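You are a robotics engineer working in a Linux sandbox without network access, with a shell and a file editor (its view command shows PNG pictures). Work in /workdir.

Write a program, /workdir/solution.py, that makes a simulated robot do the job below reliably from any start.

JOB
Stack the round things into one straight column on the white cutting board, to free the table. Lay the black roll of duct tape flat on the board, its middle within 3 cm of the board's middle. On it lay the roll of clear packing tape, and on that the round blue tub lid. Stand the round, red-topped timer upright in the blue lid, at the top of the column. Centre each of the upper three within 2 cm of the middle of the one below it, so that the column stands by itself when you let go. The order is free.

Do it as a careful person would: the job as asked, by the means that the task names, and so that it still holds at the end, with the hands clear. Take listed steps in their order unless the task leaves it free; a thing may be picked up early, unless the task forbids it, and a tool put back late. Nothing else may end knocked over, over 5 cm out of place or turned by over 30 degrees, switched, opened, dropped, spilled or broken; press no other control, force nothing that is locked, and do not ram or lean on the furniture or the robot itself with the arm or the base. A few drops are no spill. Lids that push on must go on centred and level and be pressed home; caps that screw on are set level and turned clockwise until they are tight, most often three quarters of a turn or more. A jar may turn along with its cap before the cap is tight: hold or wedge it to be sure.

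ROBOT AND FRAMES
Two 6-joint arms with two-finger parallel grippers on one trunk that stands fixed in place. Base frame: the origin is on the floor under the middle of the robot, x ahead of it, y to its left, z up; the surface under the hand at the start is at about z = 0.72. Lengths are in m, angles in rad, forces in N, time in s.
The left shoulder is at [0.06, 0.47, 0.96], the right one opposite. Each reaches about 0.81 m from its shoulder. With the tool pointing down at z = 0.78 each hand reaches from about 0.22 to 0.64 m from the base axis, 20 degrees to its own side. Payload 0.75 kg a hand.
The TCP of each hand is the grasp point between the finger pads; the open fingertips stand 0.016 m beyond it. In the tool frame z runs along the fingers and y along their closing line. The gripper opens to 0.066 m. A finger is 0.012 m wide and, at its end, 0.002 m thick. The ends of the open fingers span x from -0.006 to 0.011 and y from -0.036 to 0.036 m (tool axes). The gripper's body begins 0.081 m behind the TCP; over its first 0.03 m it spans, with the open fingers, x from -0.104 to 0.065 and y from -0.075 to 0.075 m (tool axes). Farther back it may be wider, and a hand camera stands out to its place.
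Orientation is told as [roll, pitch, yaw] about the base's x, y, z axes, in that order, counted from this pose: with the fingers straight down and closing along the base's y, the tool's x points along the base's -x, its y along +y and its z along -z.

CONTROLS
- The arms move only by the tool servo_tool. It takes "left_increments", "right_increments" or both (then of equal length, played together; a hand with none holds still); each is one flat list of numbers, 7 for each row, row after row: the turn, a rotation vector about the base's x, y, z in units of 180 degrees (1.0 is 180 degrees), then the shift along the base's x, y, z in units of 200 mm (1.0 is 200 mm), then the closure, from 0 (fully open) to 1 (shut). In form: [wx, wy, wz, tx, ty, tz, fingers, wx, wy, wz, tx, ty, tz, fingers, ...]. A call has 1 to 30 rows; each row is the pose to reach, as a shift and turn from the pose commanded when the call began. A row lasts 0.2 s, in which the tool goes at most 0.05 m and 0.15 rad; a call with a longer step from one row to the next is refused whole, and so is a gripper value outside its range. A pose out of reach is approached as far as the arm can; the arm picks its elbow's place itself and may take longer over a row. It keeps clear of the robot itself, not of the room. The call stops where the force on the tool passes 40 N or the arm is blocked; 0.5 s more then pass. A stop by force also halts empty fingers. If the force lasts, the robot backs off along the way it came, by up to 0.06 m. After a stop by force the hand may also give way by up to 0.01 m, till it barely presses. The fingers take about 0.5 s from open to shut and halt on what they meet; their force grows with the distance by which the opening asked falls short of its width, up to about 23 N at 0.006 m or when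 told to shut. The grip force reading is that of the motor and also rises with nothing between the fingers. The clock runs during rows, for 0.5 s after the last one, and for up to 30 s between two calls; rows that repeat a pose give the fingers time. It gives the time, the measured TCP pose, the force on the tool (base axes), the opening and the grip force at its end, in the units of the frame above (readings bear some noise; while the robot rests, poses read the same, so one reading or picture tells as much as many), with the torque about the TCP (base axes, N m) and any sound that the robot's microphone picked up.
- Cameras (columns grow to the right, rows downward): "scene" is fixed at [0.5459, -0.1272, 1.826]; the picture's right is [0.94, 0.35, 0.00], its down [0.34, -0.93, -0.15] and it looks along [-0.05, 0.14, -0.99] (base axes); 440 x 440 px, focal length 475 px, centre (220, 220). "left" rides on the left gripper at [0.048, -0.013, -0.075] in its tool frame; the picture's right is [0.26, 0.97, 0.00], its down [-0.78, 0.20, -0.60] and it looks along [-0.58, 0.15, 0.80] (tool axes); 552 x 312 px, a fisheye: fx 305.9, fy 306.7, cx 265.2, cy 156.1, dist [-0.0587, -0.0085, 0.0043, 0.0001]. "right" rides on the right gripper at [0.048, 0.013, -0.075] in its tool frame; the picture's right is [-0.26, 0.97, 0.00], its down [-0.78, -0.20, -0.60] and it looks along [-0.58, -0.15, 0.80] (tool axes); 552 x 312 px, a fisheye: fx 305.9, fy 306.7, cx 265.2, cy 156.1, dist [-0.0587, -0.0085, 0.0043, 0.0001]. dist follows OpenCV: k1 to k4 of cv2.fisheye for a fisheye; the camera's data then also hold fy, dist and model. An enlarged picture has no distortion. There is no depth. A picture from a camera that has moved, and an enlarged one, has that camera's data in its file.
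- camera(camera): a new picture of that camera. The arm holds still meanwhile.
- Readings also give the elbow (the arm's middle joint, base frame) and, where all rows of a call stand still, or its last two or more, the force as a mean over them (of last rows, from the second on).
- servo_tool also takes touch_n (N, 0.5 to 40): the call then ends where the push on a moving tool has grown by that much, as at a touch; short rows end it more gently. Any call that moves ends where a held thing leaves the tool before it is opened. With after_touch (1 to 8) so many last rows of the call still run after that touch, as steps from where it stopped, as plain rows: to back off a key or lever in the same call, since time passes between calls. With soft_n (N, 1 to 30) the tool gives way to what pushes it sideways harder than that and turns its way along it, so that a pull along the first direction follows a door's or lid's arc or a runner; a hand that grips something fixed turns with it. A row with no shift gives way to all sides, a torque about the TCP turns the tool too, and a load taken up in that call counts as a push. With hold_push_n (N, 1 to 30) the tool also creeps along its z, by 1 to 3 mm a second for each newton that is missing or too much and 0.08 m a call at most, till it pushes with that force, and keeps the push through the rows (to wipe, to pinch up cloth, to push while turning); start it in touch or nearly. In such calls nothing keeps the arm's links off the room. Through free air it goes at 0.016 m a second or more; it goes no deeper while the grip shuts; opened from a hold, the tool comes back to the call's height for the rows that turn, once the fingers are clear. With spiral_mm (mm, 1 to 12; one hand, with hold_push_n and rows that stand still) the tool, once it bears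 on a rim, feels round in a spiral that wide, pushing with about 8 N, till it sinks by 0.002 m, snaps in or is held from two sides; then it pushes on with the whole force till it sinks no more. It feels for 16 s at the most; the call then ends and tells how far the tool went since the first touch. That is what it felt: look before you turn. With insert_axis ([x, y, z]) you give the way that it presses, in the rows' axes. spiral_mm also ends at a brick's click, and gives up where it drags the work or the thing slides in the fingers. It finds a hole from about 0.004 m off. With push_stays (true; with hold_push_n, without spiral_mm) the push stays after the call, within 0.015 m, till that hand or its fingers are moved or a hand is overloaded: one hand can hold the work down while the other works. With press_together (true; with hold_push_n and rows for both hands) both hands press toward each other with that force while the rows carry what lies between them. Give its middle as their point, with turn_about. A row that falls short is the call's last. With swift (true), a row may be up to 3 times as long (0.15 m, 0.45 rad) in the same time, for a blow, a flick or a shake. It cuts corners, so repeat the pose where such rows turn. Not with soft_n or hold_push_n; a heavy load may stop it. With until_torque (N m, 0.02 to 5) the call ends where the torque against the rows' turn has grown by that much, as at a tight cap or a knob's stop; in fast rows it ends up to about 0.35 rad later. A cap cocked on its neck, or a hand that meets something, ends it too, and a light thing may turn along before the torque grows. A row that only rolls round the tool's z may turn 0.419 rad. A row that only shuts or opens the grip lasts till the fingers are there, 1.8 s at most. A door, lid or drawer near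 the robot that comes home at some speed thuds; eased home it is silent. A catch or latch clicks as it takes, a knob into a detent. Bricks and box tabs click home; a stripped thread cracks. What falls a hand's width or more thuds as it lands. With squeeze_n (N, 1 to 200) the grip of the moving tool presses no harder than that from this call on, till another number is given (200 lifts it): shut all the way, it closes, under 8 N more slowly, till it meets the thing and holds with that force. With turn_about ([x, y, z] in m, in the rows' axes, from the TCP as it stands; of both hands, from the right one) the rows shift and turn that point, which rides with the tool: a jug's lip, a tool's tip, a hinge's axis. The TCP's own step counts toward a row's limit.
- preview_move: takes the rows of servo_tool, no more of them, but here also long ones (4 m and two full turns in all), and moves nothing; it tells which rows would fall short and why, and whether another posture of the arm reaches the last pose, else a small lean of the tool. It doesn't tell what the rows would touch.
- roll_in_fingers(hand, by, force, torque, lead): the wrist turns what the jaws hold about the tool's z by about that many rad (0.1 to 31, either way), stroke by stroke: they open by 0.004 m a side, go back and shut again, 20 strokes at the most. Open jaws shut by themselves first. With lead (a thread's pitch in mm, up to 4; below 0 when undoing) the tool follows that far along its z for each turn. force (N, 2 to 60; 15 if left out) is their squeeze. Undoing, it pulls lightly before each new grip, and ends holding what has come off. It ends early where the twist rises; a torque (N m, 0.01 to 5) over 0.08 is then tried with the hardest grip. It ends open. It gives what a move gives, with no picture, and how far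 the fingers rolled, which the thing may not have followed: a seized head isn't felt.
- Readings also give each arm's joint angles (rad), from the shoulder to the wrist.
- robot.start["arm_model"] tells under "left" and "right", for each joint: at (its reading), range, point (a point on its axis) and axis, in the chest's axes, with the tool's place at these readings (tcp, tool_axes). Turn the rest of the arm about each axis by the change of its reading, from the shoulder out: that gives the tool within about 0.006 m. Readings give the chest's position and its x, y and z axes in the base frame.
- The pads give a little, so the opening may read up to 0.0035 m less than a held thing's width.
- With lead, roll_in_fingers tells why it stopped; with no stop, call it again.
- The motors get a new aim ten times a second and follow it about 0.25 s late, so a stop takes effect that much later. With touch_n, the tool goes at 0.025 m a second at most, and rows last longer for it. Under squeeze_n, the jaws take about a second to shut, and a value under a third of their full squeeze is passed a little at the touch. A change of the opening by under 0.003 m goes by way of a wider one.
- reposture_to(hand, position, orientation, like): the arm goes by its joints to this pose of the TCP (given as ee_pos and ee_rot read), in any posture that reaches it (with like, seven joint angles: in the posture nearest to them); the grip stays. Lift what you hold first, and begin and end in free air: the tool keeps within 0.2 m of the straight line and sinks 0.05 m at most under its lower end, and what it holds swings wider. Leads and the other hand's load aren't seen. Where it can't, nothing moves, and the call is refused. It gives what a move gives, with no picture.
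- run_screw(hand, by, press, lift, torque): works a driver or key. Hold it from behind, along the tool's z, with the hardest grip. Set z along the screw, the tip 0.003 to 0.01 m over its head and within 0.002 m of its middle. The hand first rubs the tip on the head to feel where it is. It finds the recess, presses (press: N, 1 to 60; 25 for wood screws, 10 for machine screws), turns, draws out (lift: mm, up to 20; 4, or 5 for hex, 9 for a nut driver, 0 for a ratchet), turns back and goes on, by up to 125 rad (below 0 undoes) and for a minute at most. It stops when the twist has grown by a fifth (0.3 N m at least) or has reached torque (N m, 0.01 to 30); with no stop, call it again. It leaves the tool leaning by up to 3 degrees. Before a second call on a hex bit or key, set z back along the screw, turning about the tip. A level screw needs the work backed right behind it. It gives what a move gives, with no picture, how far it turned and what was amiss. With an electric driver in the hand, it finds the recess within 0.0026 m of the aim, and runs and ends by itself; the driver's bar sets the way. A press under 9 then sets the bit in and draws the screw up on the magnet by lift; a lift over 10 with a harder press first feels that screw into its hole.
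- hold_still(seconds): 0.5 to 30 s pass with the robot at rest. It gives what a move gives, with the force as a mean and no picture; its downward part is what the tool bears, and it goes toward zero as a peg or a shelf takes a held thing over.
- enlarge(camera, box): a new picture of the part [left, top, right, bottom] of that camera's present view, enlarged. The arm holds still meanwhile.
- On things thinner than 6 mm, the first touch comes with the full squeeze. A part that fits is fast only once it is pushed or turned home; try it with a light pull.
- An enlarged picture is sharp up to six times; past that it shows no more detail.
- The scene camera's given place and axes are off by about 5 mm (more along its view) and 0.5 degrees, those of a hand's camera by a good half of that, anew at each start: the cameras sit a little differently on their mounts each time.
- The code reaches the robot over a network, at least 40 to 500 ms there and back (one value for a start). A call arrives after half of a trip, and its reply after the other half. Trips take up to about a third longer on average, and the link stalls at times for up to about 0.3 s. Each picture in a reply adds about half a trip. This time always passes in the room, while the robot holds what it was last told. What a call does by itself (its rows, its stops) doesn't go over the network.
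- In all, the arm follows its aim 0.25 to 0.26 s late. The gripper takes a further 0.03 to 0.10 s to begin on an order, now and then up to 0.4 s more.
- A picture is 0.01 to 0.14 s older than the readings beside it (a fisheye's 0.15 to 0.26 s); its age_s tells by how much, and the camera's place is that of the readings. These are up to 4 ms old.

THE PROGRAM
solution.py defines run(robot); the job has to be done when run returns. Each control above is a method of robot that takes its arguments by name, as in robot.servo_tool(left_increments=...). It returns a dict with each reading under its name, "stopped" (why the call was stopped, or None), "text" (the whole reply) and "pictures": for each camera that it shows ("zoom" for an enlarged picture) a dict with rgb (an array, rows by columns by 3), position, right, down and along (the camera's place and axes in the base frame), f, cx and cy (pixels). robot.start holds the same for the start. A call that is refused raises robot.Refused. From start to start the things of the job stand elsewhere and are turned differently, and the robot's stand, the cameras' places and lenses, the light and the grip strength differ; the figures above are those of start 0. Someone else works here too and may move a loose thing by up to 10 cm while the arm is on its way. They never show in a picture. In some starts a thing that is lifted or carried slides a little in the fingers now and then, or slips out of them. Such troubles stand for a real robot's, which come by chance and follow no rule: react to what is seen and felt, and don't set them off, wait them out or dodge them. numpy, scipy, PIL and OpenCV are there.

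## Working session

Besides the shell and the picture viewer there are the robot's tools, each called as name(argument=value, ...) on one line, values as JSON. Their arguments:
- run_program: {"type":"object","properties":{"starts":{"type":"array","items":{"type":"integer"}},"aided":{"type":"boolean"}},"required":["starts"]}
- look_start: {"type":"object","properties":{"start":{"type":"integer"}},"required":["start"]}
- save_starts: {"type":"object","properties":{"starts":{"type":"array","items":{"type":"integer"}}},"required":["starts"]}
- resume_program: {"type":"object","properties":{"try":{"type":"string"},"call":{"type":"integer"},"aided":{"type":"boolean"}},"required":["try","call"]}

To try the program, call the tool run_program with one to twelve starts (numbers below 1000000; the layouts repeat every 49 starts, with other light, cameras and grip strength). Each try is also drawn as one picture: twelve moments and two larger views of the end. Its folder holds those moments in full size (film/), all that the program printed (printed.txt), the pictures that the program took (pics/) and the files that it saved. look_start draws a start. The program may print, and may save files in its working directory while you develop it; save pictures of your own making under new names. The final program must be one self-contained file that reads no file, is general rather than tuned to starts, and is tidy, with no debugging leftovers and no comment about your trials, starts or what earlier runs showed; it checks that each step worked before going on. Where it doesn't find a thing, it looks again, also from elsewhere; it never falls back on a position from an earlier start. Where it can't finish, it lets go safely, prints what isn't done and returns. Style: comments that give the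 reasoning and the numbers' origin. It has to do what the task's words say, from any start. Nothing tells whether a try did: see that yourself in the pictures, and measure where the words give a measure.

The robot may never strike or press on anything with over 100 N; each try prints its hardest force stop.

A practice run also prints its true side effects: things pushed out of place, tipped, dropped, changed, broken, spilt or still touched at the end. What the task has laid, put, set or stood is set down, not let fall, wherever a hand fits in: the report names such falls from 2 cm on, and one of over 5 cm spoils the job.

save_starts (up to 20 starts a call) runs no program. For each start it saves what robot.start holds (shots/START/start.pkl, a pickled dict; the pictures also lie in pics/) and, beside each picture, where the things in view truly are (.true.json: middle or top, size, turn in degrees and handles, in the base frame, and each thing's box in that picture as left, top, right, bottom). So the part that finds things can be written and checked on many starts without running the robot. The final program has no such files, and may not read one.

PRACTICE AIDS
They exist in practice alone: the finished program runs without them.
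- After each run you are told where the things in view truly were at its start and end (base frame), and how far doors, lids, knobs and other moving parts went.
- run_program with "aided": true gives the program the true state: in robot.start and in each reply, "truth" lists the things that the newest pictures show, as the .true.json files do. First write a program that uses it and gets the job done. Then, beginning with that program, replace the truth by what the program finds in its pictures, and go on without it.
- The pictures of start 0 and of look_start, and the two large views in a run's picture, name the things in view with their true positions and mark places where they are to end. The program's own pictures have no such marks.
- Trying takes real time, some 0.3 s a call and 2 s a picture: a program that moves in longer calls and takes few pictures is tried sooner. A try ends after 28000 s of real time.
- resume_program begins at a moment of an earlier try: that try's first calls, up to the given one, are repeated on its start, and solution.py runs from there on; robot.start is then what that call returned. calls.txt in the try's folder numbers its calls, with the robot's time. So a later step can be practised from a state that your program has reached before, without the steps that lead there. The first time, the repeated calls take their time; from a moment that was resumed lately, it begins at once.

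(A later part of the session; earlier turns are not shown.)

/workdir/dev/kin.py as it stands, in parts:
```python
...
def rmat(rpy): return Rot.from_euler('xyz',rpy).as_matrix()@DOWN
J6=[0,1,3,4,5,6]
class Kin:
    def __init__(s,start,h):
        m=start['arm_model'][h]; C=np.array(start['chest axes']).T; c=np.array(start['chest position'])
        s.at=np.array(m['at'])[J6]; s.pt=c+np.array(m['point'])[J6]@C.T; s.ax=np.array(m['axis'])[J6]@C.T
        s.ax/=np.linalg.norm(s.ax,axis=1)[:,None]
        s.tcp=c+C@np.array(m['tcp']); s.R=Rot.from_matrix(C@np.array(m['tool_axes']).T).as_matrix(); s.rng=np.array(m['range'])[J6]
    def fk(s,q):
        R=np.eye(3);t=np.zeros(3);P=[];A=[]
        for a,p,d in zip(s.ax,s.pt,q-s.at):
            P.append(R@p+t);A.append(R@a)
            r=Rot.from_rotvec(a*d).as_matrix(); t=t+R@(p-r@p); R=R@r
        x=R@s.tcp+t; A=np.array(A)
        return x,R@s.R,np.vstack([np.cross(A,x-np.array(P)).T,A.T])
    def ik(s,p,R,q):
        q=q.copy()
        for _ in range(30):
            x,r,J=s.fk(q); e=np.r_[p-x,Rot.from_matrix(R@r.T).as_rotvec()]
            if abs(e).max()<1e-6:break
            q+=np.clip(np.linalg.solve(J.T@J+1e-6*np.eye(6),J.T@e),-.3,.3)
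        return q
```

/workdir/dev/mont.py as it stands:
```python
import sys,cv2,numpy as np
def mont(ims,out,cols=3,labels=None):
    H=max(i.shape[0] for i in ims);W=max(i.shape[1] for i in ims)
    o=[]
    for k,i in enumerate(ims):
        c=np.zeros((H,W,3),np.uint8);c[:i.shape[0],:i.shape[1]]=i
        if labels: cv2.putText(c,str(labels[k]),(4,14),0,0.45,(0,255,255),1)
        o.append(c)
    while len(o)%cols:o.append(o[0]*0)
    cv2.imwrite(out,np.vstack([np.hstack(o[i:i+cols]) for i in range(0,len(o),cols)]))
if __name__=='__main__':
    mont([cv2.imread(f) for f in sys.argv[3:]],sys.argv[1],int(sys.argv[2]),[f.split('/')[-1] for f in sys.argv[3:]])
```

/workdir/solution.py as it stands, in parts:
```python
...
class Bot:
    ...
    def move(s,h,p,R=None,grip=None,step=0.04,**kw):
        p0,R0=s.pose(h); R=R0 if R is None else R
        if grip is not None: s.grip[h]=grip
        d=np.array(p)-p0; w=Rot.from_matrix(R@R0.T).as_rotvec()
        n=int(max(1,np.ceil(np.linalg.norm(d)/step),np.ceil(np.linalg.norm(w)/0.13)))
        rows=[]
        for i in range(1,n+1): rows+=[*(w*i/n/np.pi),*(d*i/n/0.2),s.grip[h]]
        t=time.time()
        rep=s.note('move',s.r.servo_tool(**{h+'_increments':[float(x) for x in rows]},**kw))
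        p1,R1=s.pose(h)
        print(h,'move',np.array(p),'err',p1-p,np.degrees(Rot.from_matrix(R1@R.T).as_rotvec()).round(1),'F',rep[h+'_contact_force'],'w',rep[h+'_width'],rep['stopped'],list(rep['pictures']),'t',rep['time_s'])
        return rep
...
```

View /workdir/dev/p.png

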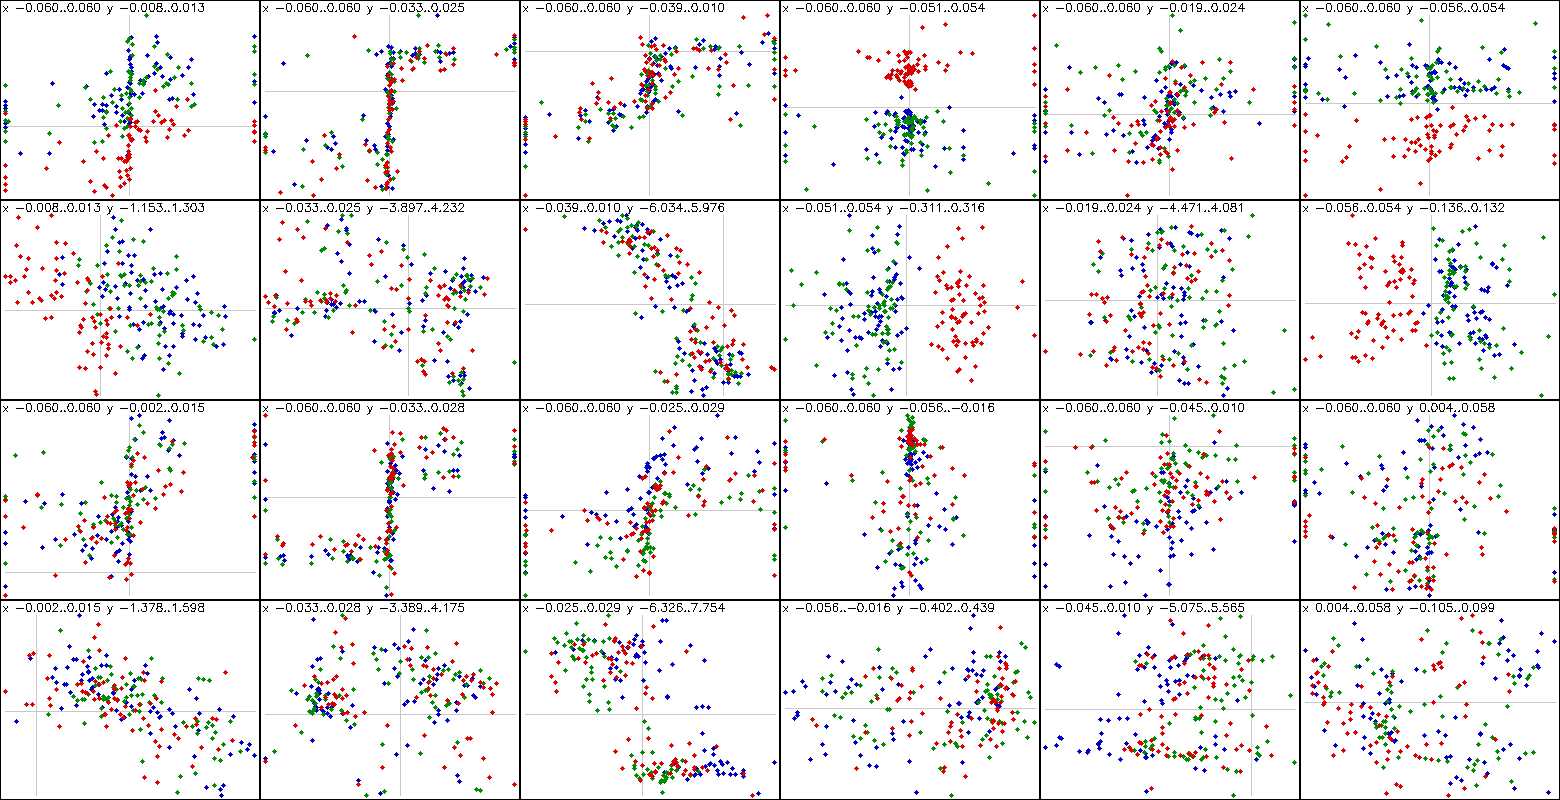

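```bash
cd /workdir; python3 - <<'E'
import pickle,sys,numpy as np
sys.path.insert(0,'dev')
from kin import *
from scipy.optimize import minimize_scalar
np.set_printoptions(precision=4,suppress=True,linewidth=200)
for st in range(3):
  start,data=pickle.load(open(f'runs/005_start{st}/fr.pkl','rb'))
  for hi,h in enumerate(['left','right']):
    k=Kin(start,h);QM=[];QC=[];Js=[]
    for cmd,r in data:
        q=np.array(r[h+'_joint angles'])[J6]; QM.append(q);QC.append(k.ik(*cmd[h],q));Js.append(k.fk(q)[2])
    QM,QC=np.array(QM),np.array(QC)
    def res(j,f):
        lag=0;out=[]
        for i in range(1,len(QM)):
            dc=QC[i,j]-QC[i-1,j];dm=QM[i,j]-QM[i-1,j]
            pred=lag+dc-np.clip(lag+dc,-f,f)
            if i%7 in(2,3,4,5): out.append(dm-pred)
            lag=np.clip(lag+dc,-f,f) if i%7 else np.sign(dc)*f
        return np.array(out)
    fs=np.linspace(0,.035,71);F=[];E=[]
    for j in range(6):
        e=[np.abs(res(j,f)).mean() for f in fs];F.append(fs[np.argmin(e)]);E.append(res(j,F[-1]))
    idx=[i for i in range(1,len(QM)) if i%7 in(2,3,4,5)]
    X=np.array([Js[i][:3]@np.array(E)[:,n] for n,i in enumerate(idx)])
    X0=np.array([Js[i][:3]@np.array([res(j,0) for j in range(6)])[:,n] for n,i in enumerate(idx)])
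    print(st,h,np.array(F),'res',np.abs(E).mean(1),'xyz rms',X.std(0),'uncomp',X0.std(0))
  d=np.array([np.array(data[i][1]['left_ee_pos'])-data[i-1][1]['left_ee_pos'] for i in range(6,70,7)]);print('drift',d.std(0),np.abs(d).max(0))
E
```

```text
0 left [0.0025 0.015  0.009  0.002  0.004  0.0025] res [0.0009 0.0012 0.0014 0.001  0.0015 0.0016] xyz rms [0.0006 0.0006 0.0009] uncomp [0.0024 0.0018 0.0058]
0 right [0.004  0.0185 0.0095 0.0035 0.005  0.004 ] res [0.001  0.002  0.0025 0.0013 0.001  0.0021] xyz rms [0.001  0.0006 0.0018] uncomp [0.0024 0.0019 0.0057]
drift [0.0006 0.0003 0.0008] [0.0011 0.0004 0.0015]
1 left [0.0025 0.0155 0.0085 0.0025 0.0045 0.003 ] res [0.001  0.0015 0.0014 0.0018 0.0016 0.0021] xyz rms [0.0006 0.0005 0.0011] uncomp [0.0024 0.0017 0.0058]
1 right [0.003  0.0205 0.009  0.0025 0.0035 0.0035] res [0.001  0.0017 0.0021 0.0014 0.0016 0.0023] xyz rms [0.0009 0.0006 0.0013] uncomp [0.0022 0.0014 0.0059]
drift [0.0007 0.0005 0.0008] [0.0014 0.0007 0.0013]
2 left [0.0025 0.0155 0.0075 0.0025 0.0045 0.0035] res [0.0012 0.0016 0.0028 0.0013 0.0019 0.0013] xyz rms [0.001  0.0008 0.0016] uncomp [0.0022 0.0018 0.0058]
2 right [0.003  0.035  0.0085 0.003  0.003  0.0035] res [0.0015 0.0024 0.0035 0.0011 0.0022 0.0019] xyz rms [0.0012 0.0008 0.0018] uncomp [0.0024 0.0016 0.0064]
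drift [0.0005 0.0005 0.0006] [0.001  0.0011 0.0016]
```

```bash
cd /workdir; python3 - <<'E'
import pickle,sys,numpy as np,cv2
sys.path.insert(0,'dev')
from kin import *
from mont import mont
np.set_printoptions(precision=4,suppress=True,linewidth=200)
ims=[]
for i in range(39):
    s=pickle.load(open(f'shots/{i}/start.pkl','rb'))
    for h in('left','right'):
        c=s['pictures'][h];R=rmat(s[h+'_ee_rot'])
        if i<6: print(i,h,c['rgb'].shape,c['f'],c['fy'],c['cx'],c['cy'],c['dist'],R.T@(c['position']-s[h+'_ee_pos']),R.T@c['along'],R.T@c['right'],s[h+'_width'])
    if i<12:
        c=s['pictures']['right'];R=rmat(s['right_ee_rot']);p=np.array(s['right_ee_pos']);im=c['rgb'][:,:,::-1].copy()
        for y in(-.033,.033):
          for x in(-.006,.006):
            d=p+R@[x,y,.016]-c['position'];v=np.array([d@c['right'],d@c['down'],d@c['along']])
            th=np.arctan2(np.hypot(*v[:2]),v[2]);td=th*(1+sum(k*th**(2*n+2) for n,k in enumerate(c['dist'])));u=v[:2]/np.hypot(*v[:2])*td
            cv2.circle(im,(int(c['cx']+c['f']*u[0]),int(c['cy']+c['fy']*u[1])),2,(0,255,0),-1)
        ims.append(im)
mont(ims,'dev/a.png',3,list(range(12)))
E
```

```text
0 left (312, 552, 3) 305.9 306.7 265.2 156.1 [-0.0587 -0.0085  0.0043  0.0001] [ 0.0477 -0.013  -0.075 ] [-0.5755  0.1518  0.8037] [0.2552 0.9669 0.0001] 0.066
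0 right (312, 552, 3) 305.9 306.7 265.2 156.1 [-0.0587 -0.0085  0.0043  0.0001] [ 0.0489  0.0113 -0.0746] [-0.5753 -0.154   0.8033] [-0.256   0.9667  0.002 ] 0.0659
1 left (312, 552, 3) 305.9 306.7 265.2 156.1 [-0.0587 -0.0085  0.0043  0.0001] [ 0.0482 -0.0123 -0.075 ] [-0.5778  0.1544  0.8014] [ 0.2566  0.9665 -0.0012] 0.066
1 right (312, 552, 3) 305.9 306.7 265.2 156.1 [-0.0587 -0.0085  0.0043  0.0001] [ 0.0472  0.0126 -0.0745] [-0.5762 -0.1517  0.8031] [-0.2561  0.9666 -0.001 ] 0.0662
2 left (312, 552, 3) 305.9 306.7 265.2 156.1 [-0.0587 -0.0085  0.0043  0.0001] [ 0.0474 -0.0124 -0.0751] [-0.5761  0.1548  0.8025] [ 0.2572  0.9664 -0.0018] 0.0661
2 right (312, 552, 3) 305.9 306.7 265.2 156.1 [-0.0587 -0.0085  0.0043  0.0001] [ 0.0477  0.0119 -0.0748] [-0.5762 -0.1518  0.8031] [-0.256   0.9666 -0.001 ] 0.0659
3 left (312, 552, 3) 305.9 306.7 265.2 156.1 [-0.0587 -0.0085  0.0043  0.0001] [ 0.0484 -0.0135 -0.0754] [-0.5764  0.1533  0.8027] [0.2572 0.9663 0.0001] 0.0658
3 right (312, 552, 3) 305.9 306.7 265.2 156.1 [-0.0587 -0.0085  0.0043  0.0001] [ 0.0493  0.0132 -0.0743] [-0.5774 -0.1524  0.802 ] [-0.2553  0.9669 -0.0002] 0.066
4 left (312, 552, 3) 305.9 306.7 265.2 156.1 [-0.0587 -0.0085  0.0043  0.0001] [ 0.0475 -0.0136 -0.075 ] [-0.577   0.1511  0.8026] [0.2545 0.9671 0.0008] 0.0661
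4 right (312, 552, 3) 305.9 306.7 265.2 156.1 [-0.0587 -0.0085  0.0043  0.0001] [ 0.0494  0.0117 -0.0743] [-0.5782 -0.1531  0.8014] [-0.257   0.9664 -0.0008] 0.0662
5 left (312, 552, 3) 305.9 306.7 265.2 156.1 [-0.0587 -0.0085  0.0043  0.0001] [ 0.0477 -0.0133 -0.075 ] [-0.5767  0.1536  0.8024] [ 0.2557  0.9668 -0.0013] 0.066
5 right (312, 552, 3) 305.9 306.7 265.2 156.1 [-0.0587 -0.0085  0.0043  0.0001] [ 0.049   0.0117 -0.0743] [-0.5772 -0.1515  0.8024] [-0.255   0.9669 -0.0009] 0.066
```

View /workdir/dev/a.png

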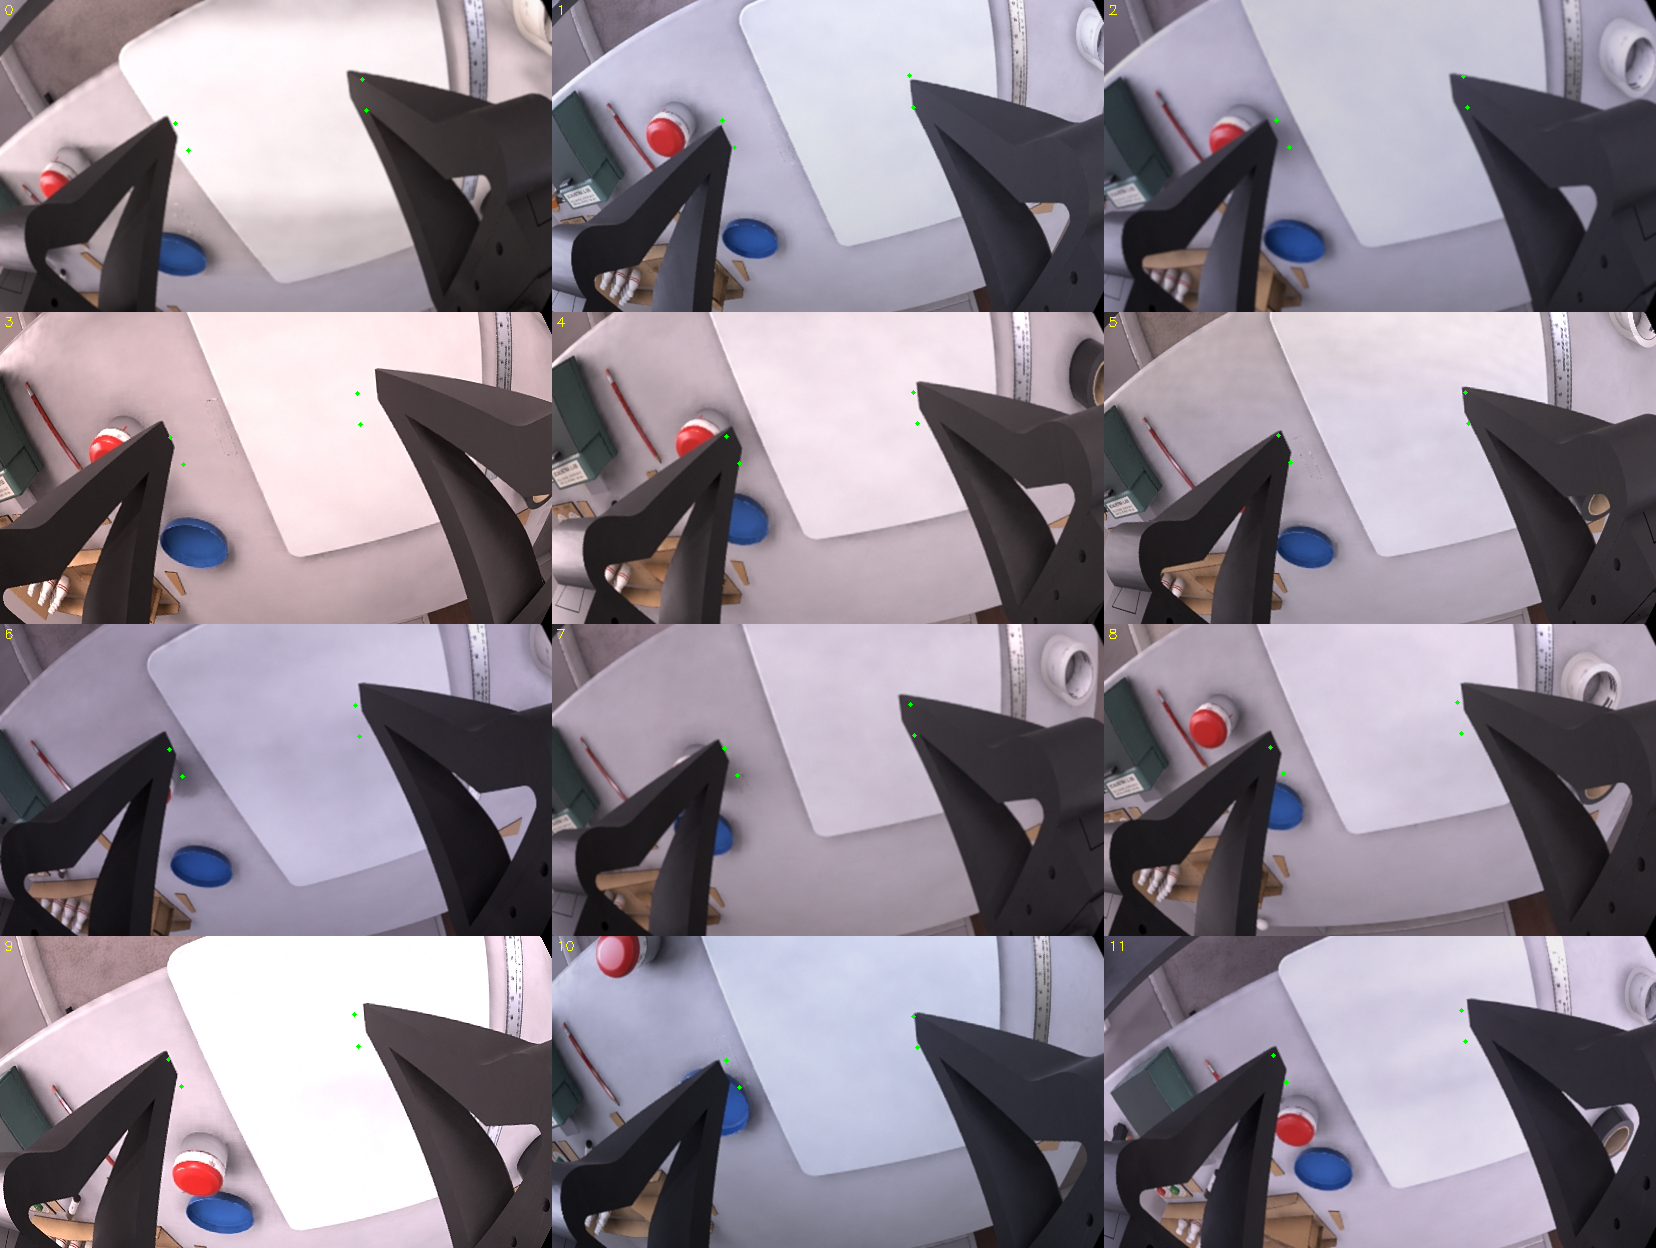

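```bash
cd /workdir; mkdir -p src; cat > src/10_head.py <<'E'
"""Stack duct tape, packing tape, tub lid and timer into one column on the cutting board.

Each thing is found in the scene camera, measured again in the hand camera just before it is
gripped, carried low, set down by feel and measured once more where it stands. The rolls and the
lid are wider than the gripper and are pinched at their wall; the timer is gripped across its
middle. Where no single arm reaches both ends of the way, the thing changes hands on the board.
"""
from collections import namedtuple
from dataclasses import dataclass

import cv2
import numpy as np
from scipy.optimize import least_squares
from scipy.spatial.transform import Rotation

TABLE_Z = 0.72                  # given with the task
BOARD_Z = TABLE_Z + 0.0115      # the board is 11.5 mm thick
UP = np.array([0.0, 0.0, 1.0])


class Trouble(Exception):
    """A step did not work out; the text says what was seen or felt."""


def unit(v):
    return v / np.linalg.norm(v, axis=-1, keepdims=True)


def at_height(point, z):
    return np.array([point[0], point[1], z])


def apart(a, b):
    """Distance between two places as seen from above."""
    return float(np.hypot(a[0] - b[0], a[1] - b[1]))


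def ring_of(radius, count):
    """Points on a level circle round the origin."""
    angle = np.linspace(0, 2 * np.pi, count, endpoint=False)
    return radius * np.stack([np.cos(angle), np.sin(angle), np.zeros(count)], axis=1)


E
cat > src/40_arm.py <<'E'
# ----------------------------------------------------------------------------------------------
# The arms
# ----------------------------------------------------------------------------------------------

TOOL_DOWN = np.diag([-1.0, 1.0, -1.0])      # the tool's axes at roll = pitch = yaw = 0
FULL_OPEN = 0.066
JOINTS = [0, 1, 3, 4, 5, 6]                 # the third of the seven readings is no real joint
# Friction leaves each joint this far (rad) behind its command. Measured in free air, and taken
# a tenth smaller: too little is made up by the next correction, too much would overshoot.
JOINT_LAG = np.array([0.0025, 0.016, 0.008, 0.002, 0.0035, 0.003])


class Pose(namedtuple("Pose", "point heading tilt")):
    """A pose of the TCP with a level closing line.

    The fingers lean by `tilt` from straight down towards the compass direction `heading`.
    Leaning about the closing line keeps the pads upright, so what they hold stays level.
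    """

    @property
    def axes(self):
        ch, sh, ct, st = np.cos(self.heading), np.sin(self.heading), np.cos(self.tilt), np.sin(self.tilt)
        return np.array([[-ch * ct, -sh, ch * st], [-sh * ct, ch, sh * st], [-st, 0.0, -ct]])

    @property
    def ahead(self):
        return np.array([np.cos(self.heading), np.sin(self.heading), 0.0])

    @property
    def left(self):
        return np.array([-np.sin(self.heading), np.cos(self.heading), 0.0])

    def shifted(self, by):
        return self._replace(point=self.point + by)

    def towards(self, other, share):
        return Pose(*(a + (b - a) * share for a, b in zip(self, other)))


class Arm:
    """One arm: its kinematics, its readings, and moves that allow for the joints' friction."""

    def __init__(self, robot, name, readings):
        self.robot, self.name, self.readings = robot, name, readings
        self.side = 1 if name == "left" else -1
        model = robot.start["arm_model"][name]
        chest, turn = np.array(robot.start["chest position"]), np.array(robot.start["chest axes"])
        self.rest = np.array(model["at"])[JOINTS]
        self.pivots = chest + np.array(model["point"])[JOINTS] @ turn
        self.spindles = unit(np.array(model["axis"])[JOINTS] @ turn)
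        self.rest_tcp = chest + np.array(model["tcp"]) @ turn
        self.rest_axes = Rotation.from_matrix((np.array(model["tool_axes"]) @ turn).T).as_matrix()
        self.shoulder, elbow, wrist = self.pivots[[1, 2, 4]]
        self.upper_arm = np.linalg.norm(elbow - self.shoulder)
        self.forearm = np.linalg.norm(wrist - elbow)
        self.hand_length = np.linalg.norm(self.rest_tcp - wrist)
        # How far from upright the upper arm leans with its joint at the end of its range.
        lean = np.arccos((elbow - self.shoulder)[2] / self.upper_arm)
        self.lean_limit = lean + model["range"][1][1] - model["at"][1]
        self.lag = np.zeros(6)
        self.opening = FULL_OPEN

    @property
    def point(self):
        return np.array(self.readings[self.name + "_ee_pos"])

    @property
    def axes(self):
        return Rotation.from_euler("xyz", self.readings[self.name + "_ee_rot"]).as_matrix() @ TOOL_DOWN

    @property
    def pose(self):
        axes = self.axes
        heading = np.arctan2(-axes[0, 1], axes[1, 1])
        return Pose(self.point, heading, np.arctan2(-axes[2, 0], -axes[2, 2]))

    @property
    def width(self):
        return self.readings[self.name + "_width"]

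    @property
    def joints(self):
        return np.array(self.readings[self.name + "_joint angles"])[JOINTS]

    def forward(self, joints):
        """The TCP's place, axes and Jacobian at these joint angles."""
        turn, shift, pivots, spindles = np.eye(3), np.zeros(3), [], []
        steps = Rotation.from_rotvec(self.spindles * (joints - self.rest)[:, None]).as_matrix()
        for step, pivot, spindle in zip(steps, self.pivots, self.spindles):
            pivots.append(turn @ pivot + shift)
            spindles.append(turn @ spindle)
            shift = shift + turn @ (pivot - step @ pivot)
            turn = turn @ step
        point = turn @ self.rest_tcp + shift
        jacobian = np.vstack([np.cross(spindles, point - np.array(pivots)).T, np.transpose(spindles)])
        return point, turn @ self.rest_axes, jacobian

    def inverse(self, pose, joints):
        """The joint angles for this pose that lie nearest to the given ones."""
        for _ in range(20):
            point, axes, jacobian = self.forward(joints)
            miss = np.r_[pose.point - point, Rotation.from_matrix(pose.axes @ axes.T).as_rotvec()]
            if np.abs(miss).max() < 1e-5:
                break
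            step = np.linalg.solve(jacobian.T @ jacobian + 1e-5 * np.eye(6), jacobian.T @ miss)
            joints = joints + np.clip(step, -0.2, 0.2)
        return joints

    def wrist_of(self, pose):
        """The wrist's centre at this pose, from the shoulder."""
        return pose.point - self.hand_length * pose.axes[:, 2] - self.shoulder

    def span(self, height):
        """How far out the wrist may go at this height over the shoulder.

        15 mm short of a straight elbow, where the arm would be hard to steer, and 0.05 rad short
        of the shoulder's end stop, which limits it when the wrist is low.
        """
        stretch = np.sqrt(max((self.upper_arm + self.forearm - 0.015) ** 2 - height ** 2, 0.0))
        lean = self.lean_limit - 0.05
        drop = max(self.upper_arm * np.cos(lean) - height, 0.0)
        return min(stretch, self.upper_arm * np.sin(lean) + np.sqrt(max(self.forearm ** 2 - drop ** 2, 0.0)))

    def reach_left(self, pose):
        """By how much (m) the arm could reach farther out; negative if the pose is too far."""
        wrist = self.wrist_of(pose)
        return self.span(wrist[2]) - np.hypot(wrist[0], wrist[1])

    def within_reach(self, pose):
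        """The pose itself or, if it is too far, the nearest one at the same height."""
        return pose.shifted(min(self.reach_left(pose), 0.0) * unit(at_height(self.wrist_of(pose), 0.0)))

    def send(self, rows, **options):
        closure = 1.0 - self.opening / FULL_OPEN
        flat = [float(x) for row in rows for x in (*(row[:3] / np.pi), *(row[3:] / 0.2), closure)]
        try:
            reply = self.robot.servo_tool(**{self.name + "_increments": flat}, **options)
        except self.robot.Refused as refusal:
            raise Trouble(f"a move of the {self.name} arm was refused: {refusal}") from None
        self.readings.update(reply)
        if reply["stopped"]:
            self.lag = np.zeros(6)      # a stop puts the command back to where the tool is
            raise Trouble(reply["stopped"])

    def play(self, poses):
        """Run through these poses, one a row, with each joint's lag added to its command."""
        joints, lag = self.joints, self.lag
        start, start_axes, _ = self.forward(joints + lag)
        rows, last = [], np.zeros(6)
        for pose in poses:
            before, joints = joints, self.inverse(self.within_reach(pose), joints)
            # The lag turns round with the joint, within the first 2 mm or so of the way.
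            lag = np.clip(lag + 8.0 * (joints - before), -JOINT_LAG, JOINT_LAG)
            point, axes, _ = self.forward(joints + lag)
            row = np.r_[Rotation.from_matrix(axes @ start_axes.T).as_rotvec(), point - start]
            # A row may turn 0.15 rad and go 0.05 m at the most.
            parts = int(max(np.linalg.norm((row - last)[:3]) / 0.14, np.linalg.norm((row - last)[3:]) / 0.048)) + 1
            rows += [last + (row - last) * (i + 1) / parts for i in range(parts)]
            last = row
        rows.append(last)               # one row at rest lets the arm settle
        done = np.zeros(6)
        for first in range(0, len(rows), 30):
            batch = rows[first:first + 30]
            undo = Rotation.from_rotvec(done[:3]).inv()
            self.send([np.r_[(Rotation.from_rotvec(r[:3]) * undo).as_rotvec(), r[3:] - done[3:]] for r in batch])
            done = batch[-1]
        self.lag = np.clip(joints + lag - self.joints, -JOINT_LAG, JOINT_LAG)

    def follow(self, waypoints, speed):
        """Go through the waypoints at about this speed (m/s), with a soft start and stop."""
        poses = [self.pose, *waypoints]
        # A turn counts as the way that a point 0.25 m out would go.
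        legs = [max(np.linalg.norm(b.point - a.point), 0.25 * np.hypot(b.heading - a.heading, b.tilt - a.tilt), 1e-6)
                for a, b in zip(poses, poses[1:])]
        way = np.r_[0.0, np.cumsum(legs)]
        count = int(way[-1] / (0.2 * speed)) + 2
        rows = np.arange(count)
        pace = np.minimum(np.minimum(rows + 1, count - rows), 3.0)
        path = []
        for place in np.interp(np.cumsum(pace) / pace.sum() * way[-1], way, np.arange(len(poses))):
            i = min(int(place), len(poses) - 2)
            path.append(poses[i].towards(poses[i + 1], place - i))
        self.play(path)

    def go(self, pose, speed=0.08, within=0.003):
        """Go straight to the pose and correct what is left, three times at the most."""
        self.follow([pose], speed)
        self.settle(pose, within)

    def settle(self, pose, within):
        for _ in range(3):
            miss = np.linalg.norm(self.within_reach(pose).point - self.point)
            if miss < within:
                return
            if miss > 0.02:             # four times what friction and load explain
                raise Trouble(f"the {self.name} hand stopped {miss * 1000:.0f} mm short of its aim")
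            self.play([pose])

    def set_fingers(self, opening, rows=4):
        self.opening = opening
        self.send([np.zeros(6)] * rows)


E
cat > dev/t1.py <<'E'
import pickle
np.set_printoptions(precision=4,suppress=True,linewidth=200)
LOG=[]
def run(robot):
    rd=dict(robot.start); L,R=Arm(robot,'left',rd),Arm(robot,'right',rd); T={}
    def shot(c,tag,box=None):
        r=robot.enlarge(camera=c,box=[int(b) for b in box]) if box is not None else robot.camera(camera=c)
        rd.update(r); LOG.append((tag,r))
        tr=r['truth']; tr=tr['things'] if isinstance(tr,dict) else tr
        for t in tr:
            if 'centre' in t: T[t['name']]=t
        return r
    def go(a,P,v=0.08):
        a.follow([P],v); e=a.point-a.within_reach(P).point; a.settle(P,0.002); print(a.name,P.point,'err',e*1000,'after',(a.point-a.within_reach(P).point)*1000)
    try:
        for a in(L,R): go(a,Pose(np.array([0.27,a.side*0.70,1.0]),a.side*0.8,0),0.18)
        sc=shot('scene','scene')['pictures']['scene']
        names=['duct tape','packing tape roll','tub lid','kitchen timer']
        for n in names:
            d=np.array(T[n]['centre'])-sc['position']; z=d@sc['along']; u=np.array([sc['cx']+sc['f']*(d@sc['right'])/z,sc['cy']+sc['f']*(d@sc['down'])/z]); w=0.11*sc['f']/z
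            u=np.clip(u,w,440-w); shot('scene','zoom '+n,[u[0]-w,u[1]-w,u[0]+w,u[1]+w])
        rng=np.random.default_rng(int(sc['f']*10))
        for n,a,g,top in zip(names,(L,L,R,R),(0.048,0.045,0.054,0),(0.768,0.768,0.738,0.783)):
            C=at_height(T[n]['centre'],top); az=np.arctan2(*(C-a.shoulder)[[1,0]]); dist=apart(C,a.shoulder)
            tilt=rng.uniform(0,0.6) if dist>0.42 else rng.uniform(0,0.2)
            if dist>0.58: tilt=max(tilt,np.arcsin((dist-0.56)/0.2))
            P=Pose(C,az+rng.uniform(-.4,.4),tilt); side=rng.choice([-1,1])
            F=P._replace(tilt=min(tilt,0.4)); F=F.shifted(-F.axes@[-0.046,0,0.10])
            go(a,F._replace(point=at_height(F.point,0.95)),0.18); go(a,F); shot(a.name,'far '+n)
            if g: N=P.shifted(side*g*P.left-P.axes[:,2]*0.032/np.cos(tilt))
            else:
                N=P.shifted(-0.055*P.ahead-0.026*UP); go(a,N.shifted(0.05*UP))
            go(a,N); shot(a.name,'near '+n)
            go(a,N._replace(point=at_height(N.point,0.93)),0.15)
    finally: pickle.dump((robot.start,LOG),open('survey.pkl','wb'))
E
cat src/10_head.py src/40_arm.py dev/t1.py > solution.py
```

```text
(no output)
```

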